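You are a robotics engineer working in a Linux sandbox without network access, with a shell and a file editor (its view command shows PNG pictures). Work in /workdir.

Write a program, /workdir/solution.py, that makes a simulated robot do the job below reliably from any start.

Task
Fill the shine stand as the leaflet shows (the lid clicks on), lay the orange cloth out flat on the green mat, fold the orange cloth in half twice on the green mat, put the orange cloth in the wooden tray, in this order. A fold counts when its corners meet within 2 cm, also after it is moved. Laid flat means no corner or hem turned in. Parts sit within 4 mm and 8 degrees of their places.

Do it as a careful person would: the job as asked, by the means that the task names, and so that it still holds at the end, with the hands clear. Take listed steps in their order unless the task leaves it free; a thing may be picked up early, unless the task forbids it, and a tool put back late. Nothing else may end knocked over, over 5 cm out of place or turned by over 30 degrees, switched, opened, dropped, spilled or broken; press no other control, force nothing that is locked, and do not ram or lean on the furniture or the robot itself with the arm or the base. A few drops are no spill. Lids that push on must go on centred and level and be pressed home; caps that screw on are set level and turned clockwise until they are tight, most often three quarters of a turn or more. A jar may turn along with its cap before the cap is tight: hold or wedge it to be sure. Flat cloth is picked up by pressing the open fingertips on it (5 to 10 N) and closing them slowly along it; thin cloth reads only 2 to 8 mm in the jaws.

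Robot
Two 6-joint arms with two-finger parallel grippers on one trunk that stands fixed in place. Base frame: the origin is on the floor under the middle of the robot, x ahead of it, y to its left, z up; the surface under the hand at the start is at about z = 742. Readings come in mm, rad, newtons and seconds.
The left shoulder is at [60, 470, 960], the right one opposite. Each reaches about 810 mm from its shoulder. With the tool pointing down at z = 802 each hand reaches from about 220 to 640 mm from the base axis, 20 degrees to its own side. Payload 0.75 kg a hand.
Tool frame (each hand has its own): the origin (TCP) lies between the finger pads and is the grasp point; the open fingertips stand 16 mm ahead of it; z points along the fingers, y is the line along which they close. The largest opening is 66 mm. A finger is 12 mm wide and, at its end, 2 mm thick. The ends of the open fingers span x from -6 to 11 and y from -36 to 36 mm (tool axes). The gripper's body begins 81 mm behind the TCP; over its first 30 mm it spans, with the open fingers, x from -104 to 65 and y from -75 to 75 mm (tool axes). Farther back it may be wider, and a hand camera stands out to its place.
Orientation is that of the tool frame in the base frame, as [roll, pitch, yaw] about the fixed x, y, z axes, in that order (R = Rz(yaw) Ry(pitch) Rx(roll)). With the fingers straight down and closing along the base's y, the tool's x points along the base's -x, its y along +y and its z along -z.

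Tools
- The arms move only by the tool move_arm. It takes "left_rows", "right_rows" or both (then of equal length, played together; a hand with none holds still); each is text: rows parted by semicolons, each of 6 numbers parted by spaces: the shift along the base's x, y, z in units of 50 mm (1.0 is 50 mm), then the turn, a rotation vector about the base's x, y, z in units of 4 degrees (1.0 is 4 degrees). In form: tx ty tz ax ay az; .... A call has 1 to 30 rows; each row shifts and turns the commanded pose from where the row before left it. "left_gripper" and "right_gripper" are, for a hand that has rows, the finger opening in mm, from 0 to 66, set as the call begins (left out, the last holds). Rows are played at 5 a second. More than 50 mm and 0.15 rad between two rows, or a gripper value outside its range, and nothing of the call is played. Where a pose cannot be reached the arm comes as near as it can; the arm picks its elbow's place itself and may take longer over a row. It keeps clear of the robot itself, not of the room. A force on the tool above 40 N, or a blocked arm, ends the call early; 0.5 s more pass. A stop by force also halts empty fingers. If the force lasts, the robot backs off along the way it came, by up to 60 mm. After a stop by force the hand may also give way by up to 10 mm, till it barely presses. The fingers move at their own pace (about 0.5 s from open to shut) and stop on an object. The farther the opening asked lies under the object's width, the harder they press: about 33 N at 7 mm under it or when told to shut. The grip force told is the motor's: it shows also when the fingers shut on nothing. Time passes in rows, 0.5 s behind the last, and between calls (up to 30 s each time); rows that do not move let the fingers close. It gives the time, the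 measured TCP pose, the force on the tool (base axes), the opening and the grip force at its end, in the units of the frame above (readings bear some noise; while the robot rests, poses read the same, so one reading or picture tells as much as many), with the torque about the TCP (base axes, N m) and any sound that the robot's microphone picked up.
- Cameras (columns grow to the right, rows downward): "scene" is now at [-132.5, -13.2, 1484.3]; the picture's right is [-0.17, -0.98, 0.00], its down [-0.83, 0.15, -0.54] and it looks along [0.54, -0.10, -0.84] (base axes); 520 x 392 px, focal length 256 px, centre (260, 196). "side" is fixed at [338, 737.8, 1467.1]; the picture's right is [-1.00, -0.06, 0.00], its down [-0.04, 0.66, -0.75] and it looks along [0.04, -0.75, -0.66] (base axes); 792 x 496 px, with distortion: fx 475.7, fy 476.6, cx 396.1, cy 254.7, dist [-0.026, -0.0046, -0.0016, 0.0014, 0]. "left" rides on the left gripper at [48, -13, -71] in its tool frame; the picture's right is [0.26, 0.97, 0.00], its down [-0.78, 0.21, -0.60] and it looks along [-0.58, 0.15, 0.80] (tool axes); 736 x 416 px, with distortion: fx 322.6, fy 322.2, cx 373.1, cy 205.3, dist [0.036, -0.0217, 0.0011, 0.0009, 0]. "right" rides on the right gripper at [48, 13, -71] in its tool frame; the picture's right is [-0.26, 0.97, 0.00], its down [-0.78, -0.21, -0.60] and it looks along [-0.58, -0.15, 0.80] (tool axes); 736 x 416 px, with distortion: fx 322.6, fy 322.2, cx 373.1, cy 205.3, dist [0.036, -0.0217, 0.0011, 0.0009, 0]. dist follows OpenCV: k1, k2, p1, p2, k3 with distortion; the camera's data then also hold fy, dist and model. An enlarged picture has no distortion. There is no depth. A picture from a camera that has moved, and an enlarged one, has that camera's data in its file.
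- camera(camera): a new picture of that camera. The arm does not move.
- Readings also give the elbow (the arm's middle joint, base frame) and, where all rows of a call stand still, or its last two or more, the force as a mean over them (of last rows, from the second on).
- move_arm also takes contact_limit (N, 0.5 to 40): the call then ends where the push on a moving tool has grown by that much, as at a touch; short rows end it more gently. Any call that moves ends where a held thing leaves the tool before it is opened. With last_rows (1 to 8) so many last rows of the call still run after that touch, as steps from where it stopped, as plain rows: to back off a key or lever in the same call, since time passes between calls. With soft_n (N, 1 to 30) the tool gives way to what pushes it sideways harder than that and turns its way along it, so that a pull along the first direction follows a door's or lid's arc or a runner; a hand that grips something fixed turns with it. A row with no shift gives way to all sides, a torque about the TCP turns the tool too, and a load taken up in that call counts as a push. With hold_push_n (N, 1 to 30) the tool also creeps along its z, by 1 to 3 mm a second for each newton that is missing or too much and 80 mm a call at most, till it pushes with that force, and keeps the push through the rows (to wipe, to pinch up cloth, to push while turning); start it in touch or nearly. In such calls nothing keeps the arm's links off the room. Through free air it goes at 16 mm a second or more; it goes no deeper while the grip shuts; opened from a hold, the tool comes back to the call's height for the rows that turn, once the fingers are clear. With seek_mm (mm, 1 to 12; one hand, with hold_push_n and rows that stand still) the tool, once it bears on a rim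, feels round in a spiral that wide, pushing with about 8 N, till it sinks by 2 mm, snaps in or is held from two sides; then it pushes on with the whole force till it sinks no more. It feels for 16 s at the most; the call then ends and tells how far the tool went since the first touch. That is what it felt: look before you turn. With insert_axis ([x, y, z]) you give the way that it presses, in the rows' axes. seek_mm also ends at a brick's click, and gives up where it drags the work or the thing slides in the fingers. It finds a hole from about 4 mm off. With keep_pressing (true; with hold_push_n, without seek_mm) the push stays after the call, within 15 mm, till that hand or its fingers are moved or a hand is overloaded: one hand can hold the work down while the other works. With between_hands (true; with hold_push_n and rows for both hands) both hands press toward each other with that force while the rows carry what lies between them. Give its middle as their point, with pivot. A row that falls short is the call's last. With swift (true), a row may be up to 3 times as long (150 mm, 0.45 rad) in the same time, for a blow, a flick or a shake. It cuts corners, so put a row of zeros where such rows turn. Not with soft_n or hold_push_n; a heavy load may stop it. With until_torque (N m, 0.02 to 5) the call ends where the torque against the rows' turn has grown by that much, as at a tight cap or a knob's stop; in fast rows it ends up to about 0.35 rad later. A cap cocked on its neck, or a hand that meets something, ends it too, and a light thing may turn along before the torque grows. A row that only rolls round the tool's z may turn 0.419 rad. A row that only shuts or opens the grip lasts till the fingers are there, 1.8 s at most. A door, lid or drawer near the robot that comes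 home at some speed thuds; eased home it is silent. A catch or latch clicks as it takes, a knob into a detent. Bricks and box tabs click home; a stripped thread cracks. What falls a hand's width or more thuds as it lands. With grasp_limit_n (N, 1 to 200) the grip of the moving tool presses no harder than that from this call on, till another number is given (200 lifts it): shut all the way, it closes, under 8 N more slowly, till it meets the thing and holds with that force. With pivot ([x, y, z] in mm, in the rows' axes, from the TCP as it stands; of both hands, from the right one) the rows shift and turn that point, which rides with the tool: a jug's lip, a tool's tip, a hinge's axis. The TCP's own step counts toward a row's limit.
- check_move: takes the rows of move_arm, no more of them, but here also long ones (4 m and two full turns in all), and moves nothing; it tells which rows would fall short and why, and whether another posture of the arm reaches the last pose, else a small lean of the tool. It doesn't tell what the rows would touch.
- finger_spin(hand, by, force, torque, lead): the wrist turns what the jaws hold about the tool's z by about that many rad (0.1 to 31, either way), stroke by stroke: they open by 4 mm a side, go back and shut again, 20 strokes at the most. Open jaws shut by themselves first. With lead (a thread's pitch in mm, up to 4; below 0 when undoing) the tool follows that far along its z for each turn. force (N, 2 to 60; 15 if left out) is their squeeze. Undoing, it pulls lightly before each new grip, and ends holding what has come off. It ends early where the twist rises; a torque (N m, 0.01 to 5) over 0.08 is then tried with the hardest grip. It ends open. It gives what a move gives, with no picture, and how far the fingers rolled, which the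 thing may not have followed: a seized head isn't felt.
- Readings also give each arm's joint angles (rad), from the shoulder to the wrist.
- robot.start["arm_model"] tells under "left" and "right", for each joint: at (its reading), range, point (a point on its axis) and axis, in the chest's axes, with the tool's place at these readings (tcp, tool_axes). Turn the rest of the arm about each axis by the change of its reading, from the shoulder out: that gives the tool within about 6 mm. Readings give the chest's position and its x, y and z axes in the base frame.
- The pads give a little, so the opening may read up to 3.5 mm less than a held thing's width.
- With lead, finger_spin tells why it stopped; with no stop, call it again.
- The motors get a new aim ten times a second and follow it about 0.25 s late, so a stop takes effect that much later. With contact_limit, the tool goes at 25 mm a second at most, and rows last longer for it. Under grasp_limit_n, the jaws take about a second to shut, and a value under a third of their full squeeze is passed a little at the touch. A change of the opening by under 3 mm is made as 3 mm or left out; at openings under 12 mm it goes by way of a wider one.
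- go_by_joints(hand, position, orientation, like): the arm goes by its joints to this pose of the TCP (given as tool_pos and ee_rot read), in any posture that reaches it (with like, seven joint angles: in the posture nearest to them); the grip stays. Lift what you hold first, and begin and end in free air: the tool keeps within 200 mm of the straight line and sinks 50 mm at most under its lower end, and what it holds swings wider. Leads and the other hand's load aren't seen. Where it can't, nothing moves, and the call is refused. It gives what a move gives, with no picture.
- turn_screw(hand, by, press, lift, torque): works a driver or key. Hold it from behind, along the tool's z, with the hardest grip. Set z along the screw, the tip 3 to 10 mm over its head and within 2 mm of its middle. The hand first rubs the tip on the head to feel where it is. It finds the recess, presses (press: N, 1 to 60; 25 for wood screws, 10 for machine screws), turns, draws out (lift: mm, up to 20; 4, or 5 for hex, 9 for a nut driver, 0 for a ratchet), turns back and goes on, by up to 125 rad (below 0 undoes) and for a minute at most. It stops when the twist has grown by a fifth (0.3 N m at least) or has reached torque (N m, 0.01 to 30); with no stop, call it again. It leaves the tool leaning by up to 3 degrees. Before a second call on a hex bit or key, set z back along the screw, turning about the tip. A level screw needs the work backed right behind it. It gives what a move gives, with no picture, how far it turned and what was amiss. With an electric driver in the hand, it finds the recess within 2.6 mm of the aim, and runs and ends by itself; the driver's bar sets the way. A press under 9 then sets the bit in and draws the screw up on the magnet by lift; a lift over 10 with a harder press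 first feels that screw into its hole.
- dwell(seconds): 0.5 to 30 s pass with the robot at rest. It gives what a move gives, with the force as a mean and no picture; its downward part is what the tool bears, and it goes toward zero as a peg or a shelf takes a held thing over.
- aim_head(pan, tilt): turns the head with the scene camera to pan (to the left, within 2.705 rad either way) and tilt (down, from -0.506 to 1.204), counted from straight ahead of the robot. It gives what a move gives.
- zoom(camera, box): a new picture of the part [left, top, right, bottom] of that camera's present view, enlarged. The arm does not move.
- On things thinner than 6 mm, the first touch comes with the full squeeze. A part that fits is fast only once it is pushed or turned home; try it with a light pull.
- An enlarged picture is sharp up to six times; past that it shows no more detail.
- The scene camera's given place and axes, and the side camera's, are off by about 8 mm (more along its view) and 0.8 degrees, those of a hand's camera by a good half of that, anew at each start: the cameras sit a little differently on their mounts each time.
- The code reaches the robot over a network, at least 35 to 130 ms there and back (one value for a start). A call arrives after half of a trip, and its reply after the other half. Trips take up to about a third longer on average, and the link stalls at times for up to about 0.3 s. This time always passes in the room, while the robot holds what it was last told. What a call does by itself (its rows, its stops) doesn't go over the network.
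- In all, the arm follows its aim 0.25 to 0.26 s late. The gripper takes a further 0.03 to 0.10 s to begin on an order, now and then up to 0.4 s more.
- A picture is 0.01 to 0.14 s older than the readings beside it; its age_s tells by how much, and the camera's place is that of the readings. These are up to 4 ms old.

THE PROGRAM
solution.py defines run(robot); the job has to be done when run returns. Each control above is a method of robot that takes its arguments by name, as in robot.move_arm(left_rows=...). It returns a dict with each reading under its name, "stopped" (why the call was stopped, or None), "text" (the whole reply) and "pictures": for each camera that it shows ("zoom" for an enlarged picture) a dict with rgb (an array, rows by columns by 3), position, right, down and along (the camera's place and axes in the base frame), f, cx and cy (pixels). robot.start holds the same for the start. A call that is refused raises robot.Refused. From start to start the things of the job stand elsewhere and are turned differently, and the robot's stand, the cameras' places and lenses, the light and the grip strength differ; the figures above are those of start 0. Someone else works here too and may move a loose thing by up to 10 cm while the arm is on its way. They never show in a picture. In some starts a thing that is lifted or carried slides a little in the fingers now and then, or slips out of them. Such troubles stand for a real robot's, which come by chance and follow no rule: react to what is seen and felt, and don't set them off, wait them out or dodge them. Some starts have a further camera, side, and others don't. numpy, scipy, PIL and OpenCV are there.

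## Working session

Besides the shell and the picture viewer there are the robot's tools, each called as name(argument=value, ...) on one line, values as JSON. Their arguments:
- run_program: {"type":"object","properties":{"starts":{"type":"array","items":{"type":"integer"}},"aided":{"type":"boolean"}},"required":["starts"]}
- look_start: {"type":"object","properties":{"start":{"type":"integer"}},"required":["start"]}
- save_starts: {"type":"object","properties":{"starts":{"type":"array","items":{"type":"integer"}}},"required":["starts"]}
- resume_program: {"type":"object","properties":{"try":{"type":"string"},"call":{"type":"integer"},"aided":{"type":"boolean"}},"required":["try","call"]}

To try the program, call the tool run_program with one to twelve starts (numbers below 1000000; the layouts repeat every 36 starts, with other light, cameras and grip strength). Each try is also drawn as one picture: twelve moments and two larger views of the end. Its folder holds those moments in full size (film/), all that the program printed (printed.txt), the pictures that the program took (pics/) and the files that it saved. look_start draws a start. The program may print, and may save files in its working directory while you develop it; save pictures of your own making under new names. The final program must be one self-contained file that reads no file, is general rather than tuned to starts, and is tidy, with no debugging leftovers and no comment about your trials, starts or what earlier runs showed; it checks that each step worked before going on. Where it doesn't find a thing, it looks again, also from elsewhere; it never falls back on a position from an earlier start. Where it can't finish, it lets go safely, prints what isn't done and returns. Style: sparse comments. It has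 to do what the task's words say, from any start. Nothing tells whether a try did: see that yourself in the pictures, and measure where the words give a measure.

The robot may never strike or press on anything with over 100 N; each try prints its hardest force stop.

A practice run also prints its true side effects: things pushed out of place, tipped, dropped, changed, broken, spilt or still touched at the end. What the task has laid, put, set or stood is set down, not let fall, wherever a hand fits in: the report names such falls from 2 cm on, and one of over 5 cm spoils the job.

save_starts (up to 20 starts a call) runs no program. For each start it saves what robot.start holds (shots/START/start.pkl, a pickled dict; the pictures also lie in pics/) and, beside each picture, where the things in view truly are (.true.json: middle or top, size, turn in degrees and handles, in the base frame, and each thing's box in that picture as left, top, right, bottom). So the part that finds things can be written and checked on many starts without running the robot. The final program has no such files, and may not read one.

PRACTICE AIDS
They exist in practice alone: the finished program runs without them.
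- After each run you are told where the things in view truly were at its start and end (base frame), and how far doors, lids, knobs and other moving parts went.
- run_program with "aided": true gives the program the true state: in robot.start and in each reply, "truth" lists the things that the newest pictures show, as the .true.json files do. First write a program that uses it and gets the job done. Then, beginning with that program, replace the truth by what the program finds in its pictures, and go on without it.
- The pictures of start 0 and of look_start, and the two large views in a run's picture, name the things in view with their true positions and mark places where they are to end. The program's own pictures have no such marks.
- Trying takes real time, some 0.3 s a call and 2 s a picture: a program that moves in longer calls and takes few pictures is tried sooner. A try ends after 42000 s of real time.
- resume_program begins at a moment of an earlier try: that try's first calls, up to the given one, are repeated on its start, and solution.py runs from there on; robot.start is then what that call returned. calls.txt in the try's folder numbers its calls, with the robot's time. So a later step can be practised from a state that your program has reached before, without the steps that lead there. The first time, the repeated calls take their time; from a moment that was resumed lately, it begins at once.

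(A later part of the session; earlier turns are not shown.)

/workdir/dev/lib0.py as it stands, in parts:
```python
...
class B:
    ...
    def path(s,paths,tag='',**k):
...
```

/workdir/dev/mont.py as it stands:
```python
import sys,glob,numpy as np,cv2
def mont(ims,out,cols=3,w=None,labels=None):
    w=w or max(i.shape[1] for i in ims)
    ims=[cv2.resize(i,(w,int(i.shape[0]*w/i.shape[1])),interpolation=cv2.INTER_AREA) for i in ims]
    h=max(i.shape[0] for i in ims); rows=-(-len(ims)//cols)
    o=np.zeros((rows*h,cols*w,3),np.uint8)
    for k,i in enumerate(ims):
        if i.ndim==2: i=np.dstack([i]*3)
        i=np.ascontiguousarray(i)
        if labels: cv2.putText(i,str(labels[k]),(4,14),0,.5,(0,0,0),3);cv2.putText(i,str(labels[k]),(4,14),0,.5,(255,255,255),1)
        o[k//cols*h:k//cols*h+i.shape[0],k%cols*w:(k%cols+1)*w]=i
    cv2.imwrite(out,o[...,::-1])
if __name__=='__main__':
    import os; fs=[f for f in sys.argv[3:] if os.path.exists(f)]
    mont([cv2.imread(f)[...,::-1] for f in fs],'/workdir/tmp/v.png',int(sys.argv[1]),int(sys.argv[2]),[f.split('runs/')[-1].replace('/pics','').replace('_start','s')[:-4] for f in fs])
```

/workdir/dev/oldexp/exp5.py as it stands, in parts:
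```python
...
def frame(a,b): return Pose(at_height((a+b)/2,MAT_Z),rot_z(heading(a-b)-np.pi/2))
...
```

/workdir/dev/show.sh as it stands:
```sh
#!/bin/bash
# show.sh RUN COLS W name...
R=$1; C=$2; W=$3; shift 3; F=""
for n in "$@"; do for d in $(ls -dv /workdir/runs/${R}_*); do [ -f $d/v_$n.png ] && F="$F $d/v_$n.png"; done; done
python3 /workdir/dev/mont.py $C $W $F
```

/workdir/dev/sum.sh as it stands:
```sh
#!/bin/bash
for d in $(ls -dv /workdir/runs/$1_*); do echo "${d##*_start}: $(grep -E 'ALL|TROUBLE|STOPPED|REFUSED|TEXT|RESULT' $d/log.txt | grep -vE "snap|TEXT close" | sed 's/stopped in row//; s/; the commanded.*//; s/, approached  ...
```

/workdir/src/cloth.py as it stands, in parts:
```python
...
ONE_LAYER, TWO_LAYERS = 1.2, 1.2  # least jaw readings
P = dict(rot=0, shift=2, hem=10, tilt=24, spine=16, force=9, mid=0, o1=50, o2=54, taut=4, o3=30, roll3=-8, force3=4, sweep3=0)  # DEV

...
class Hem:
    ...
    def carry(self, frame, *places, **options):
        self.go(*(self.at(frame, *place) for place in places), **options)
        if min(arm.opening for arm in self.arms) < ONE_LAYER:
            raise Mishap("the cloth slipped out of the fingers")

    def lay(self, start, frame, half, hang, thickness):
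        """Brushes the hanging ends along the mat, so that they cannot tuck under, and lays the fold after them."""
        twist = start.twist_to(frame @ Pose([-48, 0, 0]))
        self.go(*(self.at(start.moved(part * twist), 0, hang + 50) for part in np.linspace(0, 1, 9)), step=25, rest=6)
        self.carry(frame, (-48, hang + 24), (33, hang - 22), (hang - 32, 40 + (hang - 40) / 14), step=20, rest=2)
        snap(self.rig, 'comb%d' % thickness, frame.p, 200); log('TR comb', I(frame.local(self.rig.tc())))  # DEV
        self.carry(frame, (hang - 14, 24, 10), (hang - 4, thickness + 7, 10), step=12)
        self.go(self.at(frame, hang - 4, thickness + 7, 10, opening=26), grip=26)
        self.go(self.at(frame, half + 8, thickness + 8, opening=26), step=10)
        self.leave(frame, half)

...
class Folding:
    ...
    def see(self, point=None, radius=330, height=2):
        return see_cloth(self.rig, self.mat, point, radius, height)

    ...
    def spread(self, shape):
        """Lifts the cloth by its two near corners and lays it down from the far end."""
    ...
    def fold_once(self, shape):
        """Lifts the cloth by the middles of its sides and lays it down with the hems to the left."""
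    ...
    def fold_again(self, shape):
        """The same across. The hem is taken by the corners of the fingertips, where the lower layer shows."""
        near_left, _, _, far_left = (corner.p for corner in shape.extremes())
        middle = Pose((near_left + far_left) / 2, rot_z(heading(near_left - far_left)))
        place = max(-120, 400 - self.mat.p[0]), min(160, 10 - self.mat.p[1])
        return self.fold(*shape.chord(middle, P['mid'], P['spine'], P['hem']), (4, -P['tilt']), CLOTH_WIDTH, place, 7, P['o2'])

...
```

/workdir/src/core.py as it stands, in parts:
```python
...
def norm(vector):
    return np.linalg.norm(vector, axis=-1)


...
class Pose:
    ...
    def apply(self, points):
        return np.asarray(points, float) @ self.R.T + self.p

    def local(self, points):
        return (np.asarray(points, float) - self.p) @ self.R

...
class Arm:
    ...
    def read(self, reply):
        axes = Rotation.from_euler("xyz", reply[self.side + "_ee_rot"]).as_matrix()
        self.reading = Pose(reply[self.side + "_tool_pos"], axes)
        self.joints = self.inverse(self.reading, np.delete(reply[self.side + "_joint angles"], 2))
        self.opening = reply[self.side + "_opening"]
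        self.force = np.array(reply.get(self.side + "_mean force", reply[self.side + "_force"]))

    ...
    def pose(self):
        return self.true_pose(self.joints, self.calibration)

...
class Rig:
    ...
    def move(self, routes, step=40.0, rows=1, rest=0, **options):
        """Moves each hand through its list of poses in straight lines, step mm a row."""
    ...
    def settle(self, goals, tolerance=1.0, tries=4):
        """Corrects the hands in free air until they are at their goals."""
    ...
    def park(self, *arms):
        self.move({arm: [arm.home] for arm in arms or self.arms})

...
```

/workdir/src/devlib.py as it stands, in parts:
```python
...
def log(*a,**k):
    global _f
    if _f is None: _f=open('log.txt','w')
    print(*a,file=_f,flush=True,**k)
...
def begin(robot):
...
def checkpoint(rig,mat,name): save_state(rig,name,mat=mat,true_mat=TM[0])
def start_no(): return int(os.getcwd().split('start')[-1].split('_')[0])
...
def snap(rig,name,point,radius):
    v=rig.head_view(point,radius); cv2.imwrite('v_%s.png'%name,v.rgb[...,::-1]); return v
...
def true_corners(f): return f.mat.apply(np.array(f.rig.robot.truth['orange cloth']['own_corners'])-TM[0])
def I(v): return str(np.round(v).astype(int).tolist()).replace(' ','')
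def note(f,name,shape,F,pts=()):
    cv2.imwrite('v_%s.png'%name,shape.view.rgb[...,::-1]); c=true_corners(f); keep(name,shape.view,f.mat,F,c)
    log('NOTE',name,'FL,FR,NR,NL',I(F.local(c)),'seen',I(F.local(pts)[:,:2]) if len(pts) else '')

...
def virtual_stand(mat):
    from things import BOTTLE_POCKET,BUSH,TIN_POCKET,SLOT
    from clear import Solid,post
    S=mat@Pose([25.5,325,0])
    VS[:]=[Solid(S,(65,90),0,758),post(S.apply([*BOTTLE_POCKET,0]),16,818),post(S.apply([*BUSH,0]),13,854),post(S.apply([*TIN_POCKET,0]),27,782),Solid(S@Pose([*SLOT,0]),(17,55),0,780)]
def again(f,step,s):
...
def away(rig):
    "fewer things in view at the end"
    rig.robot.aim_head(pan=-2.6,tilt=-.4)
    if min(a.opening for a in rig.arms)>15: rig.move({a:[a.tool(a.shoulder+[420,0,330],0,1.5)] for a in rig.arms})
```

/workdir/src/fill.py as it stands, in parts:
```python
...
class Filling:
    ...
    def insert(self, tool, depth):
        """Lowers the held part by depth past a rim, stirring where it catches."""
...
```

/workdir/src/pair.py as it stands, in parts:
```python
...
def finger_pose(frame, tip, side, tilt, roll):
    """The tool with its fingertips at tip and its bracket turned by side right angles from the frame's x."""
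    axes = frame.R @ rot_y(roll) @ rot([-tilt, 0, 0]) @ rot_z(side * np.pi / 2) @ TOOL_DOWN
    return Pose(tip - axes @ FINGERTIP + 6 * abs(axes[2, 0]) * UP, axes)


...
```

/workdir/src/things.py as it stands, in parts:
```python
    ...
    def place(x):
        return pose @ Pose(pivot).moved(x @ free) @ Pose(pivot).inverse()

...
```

View /workdir/tmp/v.png

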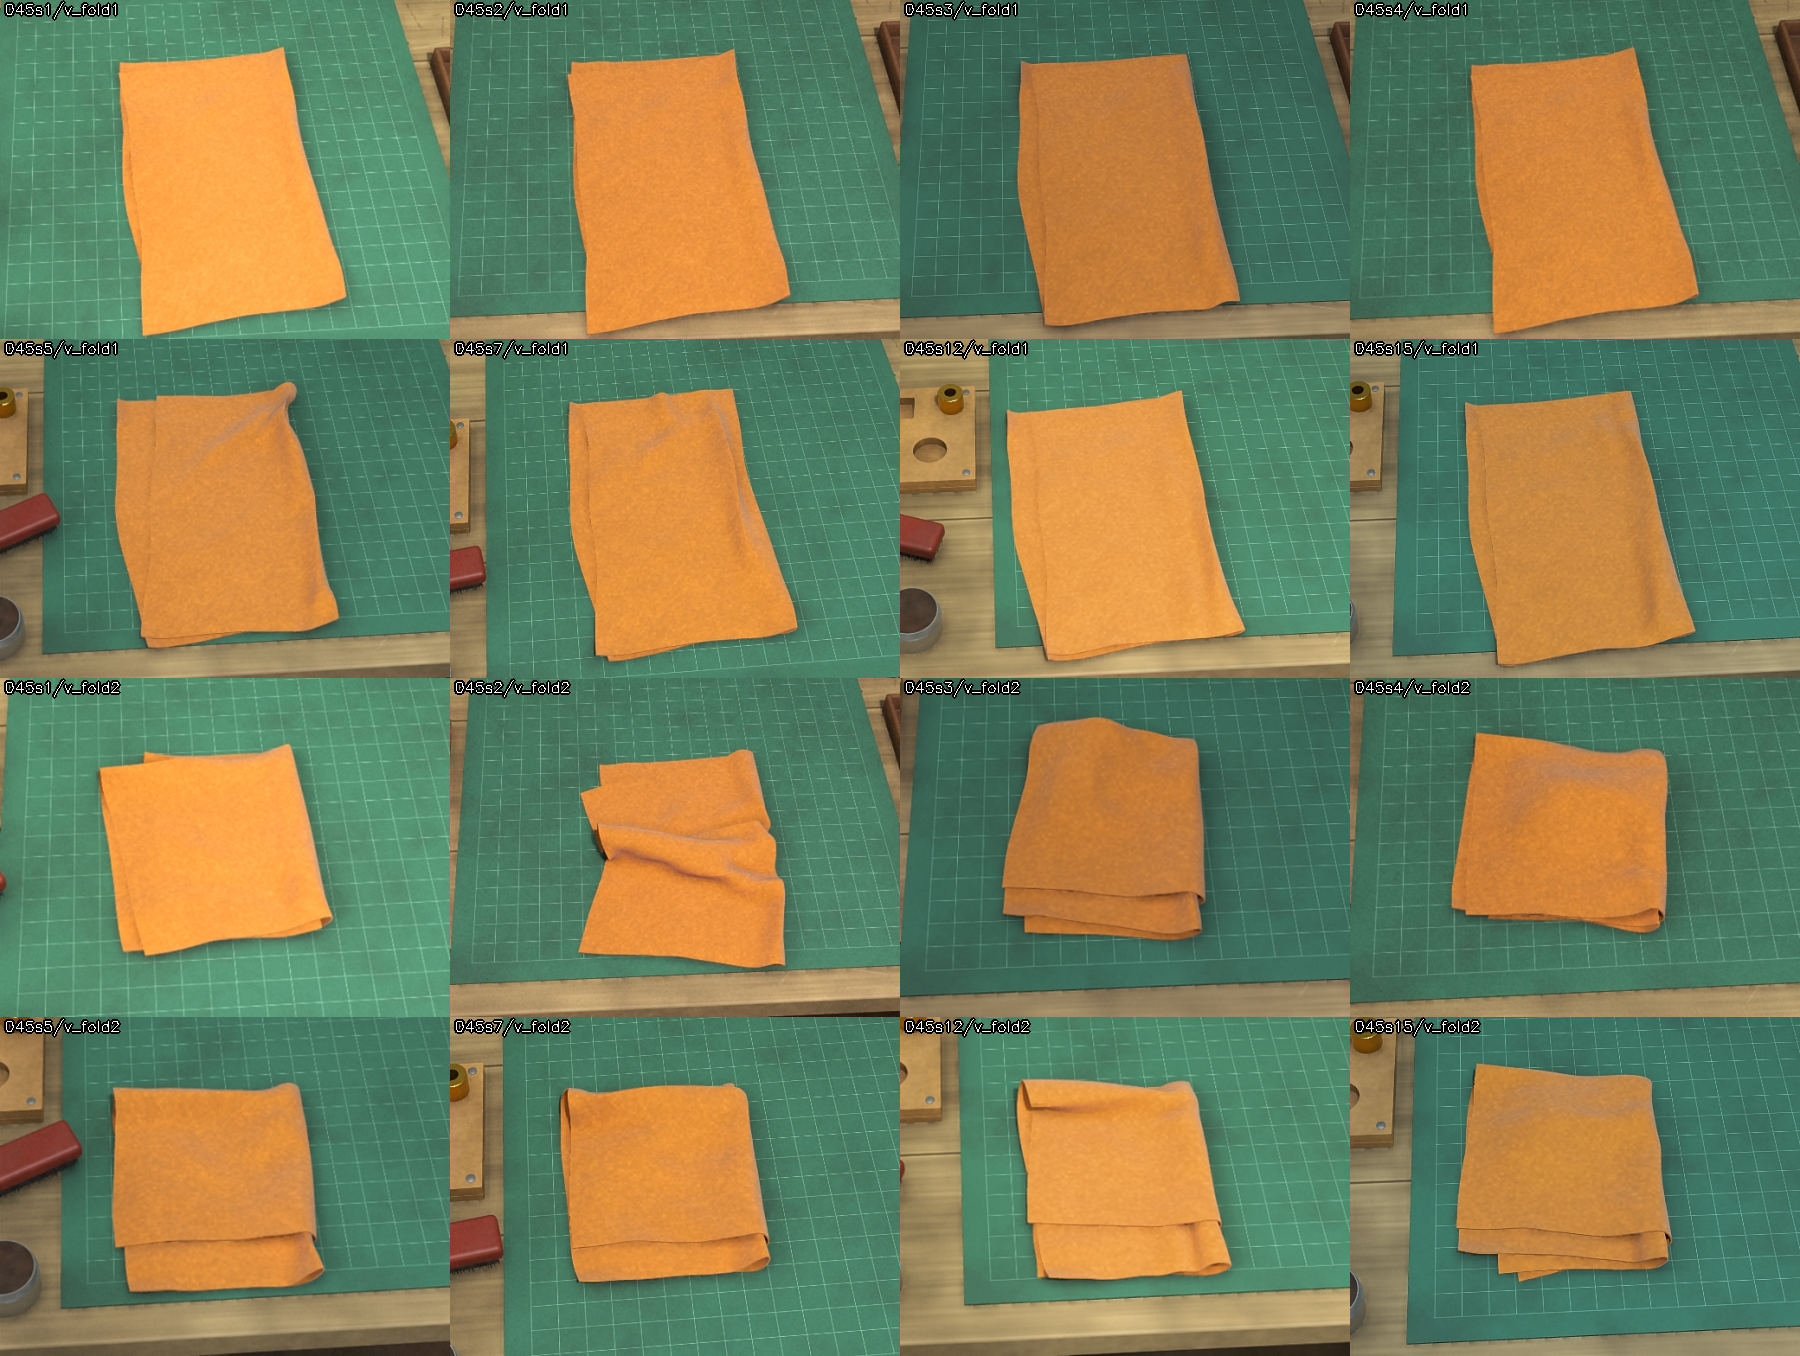

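```bash
cd /workdir
python3 - <<'E'
import re
s=open('/workdir/src/cloth.py').read()
s=s.replace("P = dict(rot=0, shift=2, hem=10, tilt=24, spine=16, force=9, mid=0, o1=50, o2=54,","P = dict(rot=-0.8, shift=6, hem=7, tilt=8, spine=9, force=9, mid=-4, o1=44, o2=40,")
s=s.replace("""        self.carry(frame, (-48, hang + 24),""","""        snap(self.rig, 'hang%d' % thickness, frame.apply([-48, 0, 90]), 200); log('TR hang', I(frame.local(self.rig.tc()) - [-48, 0, hang + 50]), [round(a.opening, 1) for a in self.arms])  # DEV
        self.carry(frame, (-48, hang + 24),""")
open('/workdir/src/cloth.py','w').write(s)
E
cat > solution.py <<'E'
import sys; sys.path.insert(0,'/workdir/src')
from cloth import *
A,B=dict(),dict(spine=7,taut=7,hem=8,tilt=0)
V={2:A,3:B,1:B,15:A,4:A,7:B,5:B,12:A}
def drag(f,name,a,d,force):
    rig,arm,F=f.rig,f.right,f.place
    c0=F.local(true_corners(f))
    def at(p,z): return finger_pose(F,F.apply([p[0],p[1],z]),0,0,0)
    rig.move({arm:[at(a,90),at(a,24)]},grip=0); rig.settle({arm:at(a,20)},1.0,3)
    rig.move({arm:[at(a,5)]},step=5,free=False); rig.move({arm:[at(a,5)]},push=-force*UP,rows=2)
    p0=F.local(arm.pose.apply(FINGERTIP))
    rig.move({arm:[at(a+d,5)]},push=-force*UP,step=3)
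    p1=F.local(arm.pose.apply(FINGERTIP))
    rig.move({arm:[at(a+d,25),at(a+d,90)]},step=15); rig.park(arm)
    s=f.see(F.apply([73,0,0]),180,7); note(f,name,s,F); c=F.local(true_corners(f))
    log('RESULT',name,I(d[:2]),I(p1-p0),'z%.1f'%p0[2],I((c-c0)[:,:2]),spread(c,2))
def run(robot):
    P.update(V[start_no()]); log('RESULT',*V[start_no()].values())
    try:
        rig,mat=begin(robot); virtual_stand(mat); f=Folding(rig,mat); s=f.see()
        s=again(f,f.spread,s); note(f,'flat',s,mat); checkpoint(rig,mat,'flat')
        s=f.fold_once(s); note(f,'fold1',s,f.place); log('RESULT m1',spread(f.place.local(true_corners(f)),1)); checkpoint(rig,mat,'fold1')
        try: s=f.fold_again(s)
        except Mishap as e:
            log('TROUBLE',e); s=f.see(s.centre,220,7); note(f,'fold2',s,f.place); raise
        note(f,'fold2',s,f.place); log('RESULT m2',spread(true_corners(f),2),I(f.place.local(true_corners(f)))); checkpoint(rig,mat,'fold2')
        force=2 if start_no() in (2,3,15,7) else 5
        c=f.place.local(true_corners(f)); goal=(c[0]+c[3])/2
        if c[2,1]<c[1,1]-6 and norm(goal-c[2])>8: drag(f,'d1',c[2]+[25,4,0],goal-c[2],force)
        c=f.place.local(true_corners(f)); goal=(c[0]+c[3]+c[2])/3
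        drag(f,'d2',c[1]+[22,18,0],goal-c[1],force); checkpoint(rig,mat,'dragged')
    except Trouble as e: log('TROUBLE',e)
    rig.move({f.right:[f.right.aim]},grip=40); away(rig)
E
```

```text
(no output)
```

run_program(starts=[1,2,3,4,5,7,12,15], aided=true)

```text
start 1: the program ran to its end; ended at 143 s after 85 calls; force stops 0; side effects: none; picture: runs/046_start1/film.png
truly, at the start (base frame, mm): small wax tin middle [241.0, 160.0, 754.0], turned 138.0 degrees; white lotion bottle middle [260.0, 334.0, 775.0], turned 57.0 degrees; red shine brush middle [347.0, 161.0, 756.0], turned 128.0 degrees; dauber middle [355.0, 330.0, 797.0], turned -90.0 degrees; blue tin lid middle [252.0, 263.0, 745.0], turned 96.0 degrees; orange cloth middle [457.0, -59.0, 753.0], its own corners [[545.0, 43.0, 744.0], [607.0, -102.0, 743.0], [417.0, -199.0, 743.0], [280.0, 29.0, 743.0]], 52% lying open; green mat top [445.0, -100.0, 742.0], turned -90.0 degrees; wooden tray top [415.0, -450.0, 745.0], turned -90.0 degrees; cork filler middle [410.0, 450.0, 762.0], turned 0.0 degrees; steel shank middle [305.0, 450.0, 762.0], turned 0.0 degrees; dark heel lift middle [410.0, 541.0, 763.0], turned -90.0 degrees; steel toe plate middle [516.0, 538.0, 761.0], turned -90.0 degrees; pale heel lift middle [305.0, 541.0, 763.0], turned -90.0 degrees; pale heel lift middle [410.0, 636.0, 763.0], turned -90.0 degrees; ribbed top piece middle [515.0, 636.0, 763.0], turned -90.0 degrees; dark heel lift middle [305.0, 636.0, 763.0], turned -90.0 degrees
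truly, at the end (base frame, mm): small wax tin middle [241.0, 160.0, 754.0], turned 138.0 degrees; white lotion bottle middle [260.0, 334.0, 775.0], turned 57.0 degrees; red shine brush middle [347.0, 161.0, 756.0], turned 128.0 degrees; dauber middle [355.0, 330.0, 797.0], turned -90.0 degrees; blue tin lid middle [252.0, 263.0, 745.0], turned 96.0 degrees; orange cloth middle [403.0, -46.0, 749.0], its own corners [[335.0, 18.0, 743.0], [316.0, 13.0, 746.0], [310.0, 38.0, 747.0], [338.0, 30.0, 743.0]], 29% lying open; green mat top [445.0, -100.0, 742.0], turned -90.0 degrees; wooden tray top [415.0, -450.0, 745.0], turned -90.0 degrees

start 2: the program ran to its end; ended at 149 s after 87 calls; force stops 0; side effects: none; picture: runs/046_start2/film.png
truly, at the start (base frame, mm): small wax tin middle [346.0, 220.0, 754.0], turned -91.0 degrees; white lotion bottle middle [277.0, 337.0, 775.0], turned 16.0 degrees; red shine brush middle [412.0, 205.0, 755.0], turned -93.0 degrees; dauber middle [405.0, 330.0, 797.0], turned -90.0 degrees; blue tin lid middle [487.0, 374.0, 745.0], turned 3.0 degrees; orange cloth middle [465.0, -57.0, 753.0], its own corners [[538.0, 55.0, 744.0], [622.0, -76.0, 743.0], [438.0, -206.0, 743.0], [276.0, 5.0, 743.0]], 52% lying open; green mat top [495.0, -100.0, 742.0], turned -90.0 degrees; wooden tray top [465.0, -450.0, 745.0], turned -90.0 degrees; steel shank middle [355.0, 450.0, 762.0], turned 0.0 degrees; cork filler middle [460.0, 450.0, 762.0], turned 0.0 degrees
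truly, at the end (base frame, mm): small wax tin middle [346.0, 220.0, 754.0], turned -91.0 degrees; red shine brush middle [412.0, 205.0, 755.0], turned -93.0 degrees; dauber middle [405.0, 330.0, 797.0], turned -90.0 degrees; blue tin lid middle [487.0, 374.0, 745.0], turned 3.0 degrees; orange cloth middle [383.0, -67.0, 747.0], its own corners [[272.0, -51.0, 743.0], [304.0, -8.0, 746.0], [278.0, -18.0, 752.0], [276.0, -27.0, 743.0]], 29% lying open; green mat top [495.0, -100.0, 742.0], turned -90.0 degrees; wooden tray top [465.0, -450.0, 745.0], turned -90.0 degrees

start 3: the program ran to its end; ended at 117 s after 68 calls; force stops 0; side effects: none; picture: runs/046_start3/film.png
truly, at the start (base frame, mm): small wax tin middle [305.0, 183.0, 754.0], turned 148.0 degrees; white lotion bottle middle [502.0, 366.0, 775.0], turned 154.0 degrees; red shine brush middle [406.0, 233.0, 755.0], turned -81.0 degrees; dauber middle [405.0, 330.0, 797.0], turned -90.0 degrees; blue tin lid middle [332.0, 305.0, 745.0], turned -2.0 degrees; orange cloth middle [461.0, -102.0, 753.0], its own corners [[550.0, -2.0, 744.0], [613.0, -147.0, 743.0], [410.0, -242.0, 743.0], [287.0, -8.0, 743.0]], 52% lying open; green mat top [495.0, -100.0, 742.0], turned -90.0 degrees; wooden tray top [465.0, -450.0, 745.0], turned -90.0 degrees; steel shank middle [355.0, 450.0, 762.0], turned 0.0 degrees; cork filler middle [460.0, 450.0, 762.0], turned 0.0 degrees; pale heel lift middle [355.0, 541.0, 763.0], turned -90.0 degrees; dark heel lift middle [460.0, 541.0, 763.0], turned -90.0 degrees
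truly, at the end (base frame, mm): small wax tin middle [305.0, 183.0, 754.0], turned 148.0 degrees; white lotion bottle middle [502.0, 366.0, 775.0], turned 154.0 degrees; red shine brush middle [406.0, 233.0, 755.0], turned -81.0 degrees; blue tin lid middle [332.0, 305.0, 745.0], turned -2.0 degrees; orange cloth middle [423.0, -98.0, 745.0], its own corners [[284.0, -3.0, 745.0], [561.0, -47.0, 745.0], [570.0, -25.0, 752.0], [302.0, 7.0, 758.0]], 51% lying open; green mat top [495.0, -100.0, 742.0], turned -90.0 degrees; wooden tray top [465.0, -450.0, 745.0], turned -90.0 degrees

start 4: the program ran to its end; ended at 115 s after 66 calls; force stops 0; side effects: none; picture: runs/046_start4/film.png
truly, at the start (base frame, mm): small wax tin middle [480.0, 358.0, 754.0], turned 55.0 degrees; white lotion bottle middle [297.0, 305.0, 775.0], turned -129.0 degrees; red shine brush middle [370.0, 193.0, 755.0], turned 87.0 degrees; dauber middle [405.0, 330.0, 797.0], turned -90.0 degrees; blue tin lid middle [298.0, 380.0, 745.0], turned 7.0 degrees; orange cloth middle [519.0, -73.0, 753.0], its own corners [[587.0, 42.0, 745.0], [676.0, -89.0, 743.0], [500.0, -219.0, 743.0], [331.0, -14.0, 743.0]], 52% lying open; green mat top [495.0, -100.0, 742.0], turned -90.0 degrees; wooden tray top [465.0, -450.0, 745.0], turned -90.0 degrees; cork filler middle [460.0, 450.0, 762.0], turned 0.0 degrees; steel shank middle [355.0, 450.0, 762.0], turned 0.0 degrees; dark heel lift middle [460.0, 541.0, 763.0], turned -90.0 degrees; pale heel lift middle [355.0, 541.0, 763.0], turned -90.0 degrees; steel toe plate middle [566.0, 538.0, 761.0], turned -90.0 degrees
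truly, at the end (base frame, mm): small wax tin middle [480.0, 358.0, 754.0], turned 55.0 degrees; white lotion bottle middle [297.0, 305.0, 775.0], turned -129.0 degrees; red shine brush middle [370.0, 193.0, 755.0], turned 87.0 degrees; dauber middle [405.0, 330.0, 797.0], turned -90.0 degrees; blue tin lid middle [298.0, 380.0, 745.0], turned 7.0 degrees; orange cloth middle [444.0, -94.0, 745.0], its own corners [[273.0, -25.0, 745.0], [560.0, -2.0, 747.0], [594.0, -7.0, 750.0], [300.0, -18.0, 746.0]], 52% lying open; green mat top [495.0, -100.0, 742.0], turned -90.0 degrees

start 5: the program ran to its end; ended at 138 s after 82 calls; force stops 0; side effects: none; picture: runs/046_start5/film.png
truly, at the start (base frame, mm): small wax tin middle [346.0, 110.0, 754.0], turned 154.0 degrees; white lotion bottle middle [350.0, 237.0, 775.0], turned -147.0 degrees; red shine brush middle [446.0, 107.0, 756.0], turned 115.0 degrees; dauber middle [455.0, 280.0, 797.0], turned -90.0 degrees; blue tin lid middle [590.0, 302.0, 745.0], turned -35.0 degrees; orange cloth middle [527.0, -128.0, 753.0], its own corners [[588.0, -11.0, 744.0], [685.0, -136.0, 743.0], [512.0, -275.0, 743.0], [336.0, -83.0, 743.0]], 51% lying open; green mat top [545.0, -150.0, 742.0], turned -90.0 degrees; wooden tray top [515.0, -500.0, 745.0], turned -90.0 degrees; steel shank middle [405.0, 400.0, 762.0], turned 0.0 degrees; cork filler middle [510.0, 400.0, 762.0], turned 0.0 degrees; pale heel lift middle [405.0, 491.0, 763.0], turned -90.0 degrees
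truly, at the end (base frame, mm): small wax tin middle [346.0, 110.0, 754.0], turned 154.0 degrees; white lotion bottle middle [350.0, 237.0, 775.0], turned -147.0 degrees; red shine brush middle [446.0, 107.0, 756.0], turned 115.0 degrees; dauber middle [455.0, 280.0, 797.0], turned -90.0 degrees; blue tin lid middle [590.0, 302.0, 745.0], turned -35.0 degrees; orange cloth middle [419.0, -74.0, 749.0], its own corners [[311.0, -41.0, 741.0], [339.0, -2.0, 748.0], [338.0, 8.0, 748.0], [321.0, -32.0, 743.0]], 29% lying open; green mat top [545.0, -150.0, 742.0], turned -90.0 degrees; wooden tray top [515.0, -500.0, 745.0], turned -90.0 degrees

start 7: the program ran to its end; ended at 157 s after 91 calls; force stops 0; side effects: none; picture: runs/046_start7/film.png
truly, at the start (base frame, mm): small wax tin middle [250.0, 124.0, 754.0], turned -81.0 degrees; white lotion bottle middle [274.0, 306.0, 775.0], turned 52.0 degrees; red shine brush middle [348.0, 125.0, 755.0], turned 99.0 degrees; dauber middle [355.0, 280.0, 797.0], turned -90.0 degrees; blue tin lid middle [246.0, 223.0, 745.0], turned 100.0 degrees; orange cloth middle [448.0, -109.0, 753.0], its own corners [[516.0, 4.0, 744.0], [603.0, -128.0, 743.0], [424.0, -259.0, 743.0], [261.0, -54.0, 743.0]], 51% lying open; green mat top [445.0, -150.0, 742.0], turned -90.0 degrees; wooden tray top [415.0, -500.0, 745.0], turned -90.0 degrees; cork filler middle [410.0, 400.0, 762.0], turned 0.0 degrees; steel shank middle [305.0, 400.0, 762.0], turned 0.0 degrees; dark heel lift middle [410.0, 491.0, 763.0], turned -90.0 degrees; pale heel lift middle [305.0, 491.0, 763.0], turned -90.0 degrees; steel toe plate middle [516.0, 488.0, 761.0], turned -90.0 degrees; pale heel lift middle [410.0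, 586.0, 763.0], turned -90.0 degrees; dark heel lift middle [305.0, 586.0, 763.0], turned -90.0 degrees
truly, at the end (base frame, mm): small wax tin middle [250.0, 124.0, 754.0], turned -81.0 degrees; white lotion bottle middle [274.0, 306.0, 775.0], turned 52.0 degrees; red shine brush middle [348.0, 125.0, 755.0], turned 99.0 degrees; blue tin lid middle [246.0, 223.0, 745.0], turned 100.0 degrees; orange cloth middle [401.0, -77.0, 747.0], its own corners [[306.0, -45.0, 743.0], [321.0, -15.0, 744.0], [292.0, -29.0, 750.0], [294.0, -37.0, 743.0]], 30% lying open; green mat top [445.0, -150.0, 742.0], turned -90.0 degrees; wooden tray top [415.0, -500.0, 745.0], turned -90.0 degrees

start 12: the program ran to its end; ended at 158 s after 90 calls; force stops 0; side effects: none; picture: runs/046_start12/film.png
truly, at the start (base frame, mm): small wax tin middle [349.0, 92.0, 754.0], turned -71.0 degrees; white lotion bottle middle [372.0, 274.0, 775.0], turned 178.0 degrees; red shine brush middle [445.0, 120.0, 755.0], turned -109.0 degrees; dauber middle [455.0, 230.0, 797.0], turned -90.0 degrees; blue tin lid middle [451.0, 293.0, 745.0], turned 69.0 degrees; orange cloth middle [505.0, -187.0, 753.0], its own corners [[593.0, -87.0, 744.0], [657.0, -232.0, 743.0], [455.0, -328.0, 743.0], [330.0, -96.0, 743.0]], 52% lying open; green mat top [545.0, -200.0, 742.0], turned -90.0 degrees; wooden tray top [515.0, -550.0, 745.0], turned -90.0 degrees; wooden tray middle [515.0, -550.0, 753.0], turned -90.0 degrees; steel shank middle [405.0, 350.0, 762.0], turned 0.0 degrees
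truly, at the end (base frame, mm): small wax tin middle [349.0, 92.0, 754.0], turned -71.0 degrees; white lotion bottle middle [372.0, 274.0, 775.0], turned 178.0 degrees; red shine brush middle [445.0, 120.0, 755.0], turned -109.0 degrees; dauber middle [455.0, 230.0, 797.0], turned -90.0 degrees; blue tin lid middle [451.0, 293.0, 745.0], turned 69.0 degrees; orange cloth middle [404.0, -138.0, 749.0], its own corners [[301.0, -125.0, 741.0], [331.0, -79.0, 745.0], [291.0, -96.0, 747.0], [288.0, -120.0, 738.0]], 30% lying open; green mat top [545.0, -200.0, 742.0], turned -90.0 degrees; wooden tray top [515.0, -550.0, 745.0], turned -90.0 degrees

start 15: the program ran to its end; ended at 152 s after 91 calls; force stops 0; side effects: none; picture: runs/046_start15/film.png
truly, at the start (base frame, mm): small wax tin middle [305.0, 127.0, 754.0], turned -74.0 degrees; white lotion bottle middle [270.0, 372.0, 775.0], turned -58.0 degrees; red shine brush middle [381.0, 187.0, 755.0], turned 92.0 degrees; dauber middle [405.0, 280.0, 797.0], turned -90.0 degrees; blue tin lid middle [257.0, 281.0, 745.0], turned 35.0 degrees; orange cloth middle [462.0, -176.0, 753.0], its own corners [[552.0, -78.0, 743.0], [613.0, -224.0, 743.0], [409.0, -318.0, 743.0], [289.0, -78.0, 743.0]], 53% lying open; green mat top [495.0, -150.0, 742.0], turned -90.0 degrees; wooden tray top [465.0, -500.0, 745.0], turned -90.0 degrees; steel shank middle [355.0, 400.0, 762.0], turned 0.0 degrees; cork filler middle [460.0, 400.0, 762.0], turned 0.0 degrees; pale heel lift middle [355.0, 491.0, 763.0], turned -90.0 degrees; dark heel lift middle [460.0, 491.0, 763.0], turned -90.0 degrees; steel toe plate middle [566.0, 488.0, 761.0], turned -90.0 degrees
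truly, at the end (base frame, mm): small wax tin middle [305.0, 127.0, 754.0], turned -74.0 degrees; white lotion bottle middle [270.0, 372.0, 775.0], turned -58.0 degrees; red shine brush middle [381.0, 187.0, 755.0], turned 92.0 degrees; dauber middle [405.0, 280.0, 797.0], turned -90.0 degrees; blue tin lid middle [257.0, 281.0, 745.0], turned 35.0 degrees; orange cloth middle [405.0, -78.0, 750.0], its own corners [[331.0, -37.0, 743.0], [334.0, -9.0, 744.0], [292.0, -24.0, 751.0], [307.0, -32.0, 743.0]], 29% lying open; green mat top [495.0, -150.0, 742.0], turned -90.0 degrees; wooden tray top [465.0, -500.0, 745.0], turned -90.0 degrees
```

```bash
cd /workdir && dev/sum.sh 046 120; dev/show.sh 046 4 450 fold1 fold2 d2
```

```text
1: 7 7 8 0|t5.8 r[0,0,-1] o8.3 l[0,0,0] o7.6|m1 xy 21 3d 21 [[10, 15, -2], [1, 21, 0]]|edges [-8.  -8.5 -7.5]|t1.3 r[0,1,0] o1.4 l[0,1,0] o2.9|m2 xy 33 3d 34 [[2,-81,1],[7,-98,4],[-19,-107,6],[-10,-78,1]]|d1 [15,28] [12,22,0] z2.0 [[4,4],[6,3],[8,5],[5,3]] xy 30 3d 30|d2 [-16,10] [-14,8,0] z3.8 [[-14,10],[-16,9],[-17,10],[-15,11]] xy 32 3d 32| 
2: RESULT|t5.8 r[0,-1,0] o3.3 l[1,0,-1] o5.8|m1 xy 24 3d 25 [[9, 2, -4], [-22, 8, 7]]|edges [-6.5 -7.  -6.5]|t5.9 r[0,1,0] o7.0 l[1,-1,-1] o3.9|m2 xy 54 3d 54 [[14,-94,1],[-19,-51,4],[-16,-79,10],[-8,-86,1]]|d1 [19,-11] [20,-11,1] z5.3 [[24,-11],[18,-17],[22,-16],[23,-13]] xy 54 3d 54|d2 [21,-32] [20,-27,1] z5.3 [[27,-25],[23,-30],[26,-29],[26,-27]] xy 54 3d 54| 
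3: 7 7 8 0|t5.8 r[2,-1,-2] o4.2 l[0,-1,-1] o2.7|m1 xy 21 3d 22 [[-5, 10, 11], [-14, 15, 7]]|edges [-7.  -9.  -9.5]|t6.0 r[0,1,-1] o6.6 l[1,-1,-1] o0.3|STOPPED 57  4 (left hand): the held thing left the tool|stop 59 l 0.0 0.0 0.0 F1 0 0 o0.0 r -0.1 -0.1 0.1 F0 2 -1 o1.8|TROUBLE the pinch missed|TROUBLE the pinch missed| 
4: RESULT|t5.9 r[1,-1,-1] o2.7 l[1,-1,-1] o6.6|m1 xy 28 3d 28 [[0, 22, -1], [-2, 28, 3]]|edges [-8.  -9.  -7.5]|t6.0 r[0,0,-1] o4.2 l[1,-1,-2] o4.2|STOPPED 55  4 (right hand): the held thing left the tool|stop 57 l 0.0 0.0 0.0 F-2 2 0 o3.2 r 0.2 -0.0 0.1 F-1 -1 -2 o0.0|TROUBLE the pinch missed|TROUBLE the pinch missed| 
5: 7 7 8 0|t5.8 r[2,-1,-1] o7.0 l[0,0,-1] o2.4|m1 xy 31 3d 31 [[-9, 24, 7], [6, 30, 0]]|edges [ -8.   -9.5 -10. ]|t5.8 r[1,0,-1] o5.3 l[0,-1,-1] o3.6|m2 xy 56 3d 56 [[23,-97,1],[-11,-62,6],[-21,-62,6],[16,-85,1]]|d2 [17,-19] [18,-18,0] z3.2 [[28,-17],[23,-24],[23,-25],[26,-19]] xy 56 3d 56| 
7: 7 7 8 0|t5.8 r[1,1,0] o6.3 l[0,-2,0] o6.1|m1 xy 25 3d 26 [[-7, 4, 10], [-25, 5, 7]]|edges [-6. -8. -9.]|t2.3 r[2,0,0] o3.0 l[0,1,0] o2.3|m2 xy 34 3d 34 [[14,-76,1],[-12,-54,2],[-6,-85,9],[3,-85,1]]|d1 [14,4] [14,6,1] z3.9 [[12,3],[10,0],[13,0],[12,1]] xy 34 3d 35|d2 [18,-27] [18,-23,1] z4.9 [[23,-22],[21,-26],[26,-24],[26,-23]] xy 35 3d 35| 
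12: RESULT|t5.8 r[-1,-1,0] o6.2 l[0,0,0] o7.0|m1 xy 26 3d 27 [[4, -3, -2], [-26, -5, 7]]|edges [-7.  -7.5 -8. ]|t5.9 r[-1,0,-1] o3.0 l[0,0,0] o2.2|m2 xy 60 3d 60 [[21,-81,1],[-11,-37,3],[-10,-81,7],[12,-92,1]]|d1 [27,-5] [25,-6,0] z3.6 [[25,-7],[18,-13],[26,-11],[27,-9]] xy 60 3d 60|d2 [27,-44] [28,-39,1] z3.9 [[39,-36],[32,-44],[40,-42],[41,-36]] xy 59 3d 60| 
15: RESULT|t5.8 r[0,-1,0] o3.4 l[0,0,-1] o2.5|m1 xy 20 3d 21 [[-1, 5, 0], [-16, 10, 6]]|edges [-5.5 -7.  -7.5]|t5.8 r[0,0,0] o4.2 l[1,0,-1] o2.7|m2 xy 48 3d 48 [[10,-51,1],[-14,-32,2],[-15,-80,8],[0,-69,1]]|d1 [20,20] [20,17,0] z4.9 [[9,6],[6,-2],[12,0],[8,1]] xy 46 3d 47|d2 [16,-30] [17,-27,1] z5.6 [[28,-29],[27,-37],[37,-33],[34,-30]] xy 45 3d 45| 
```

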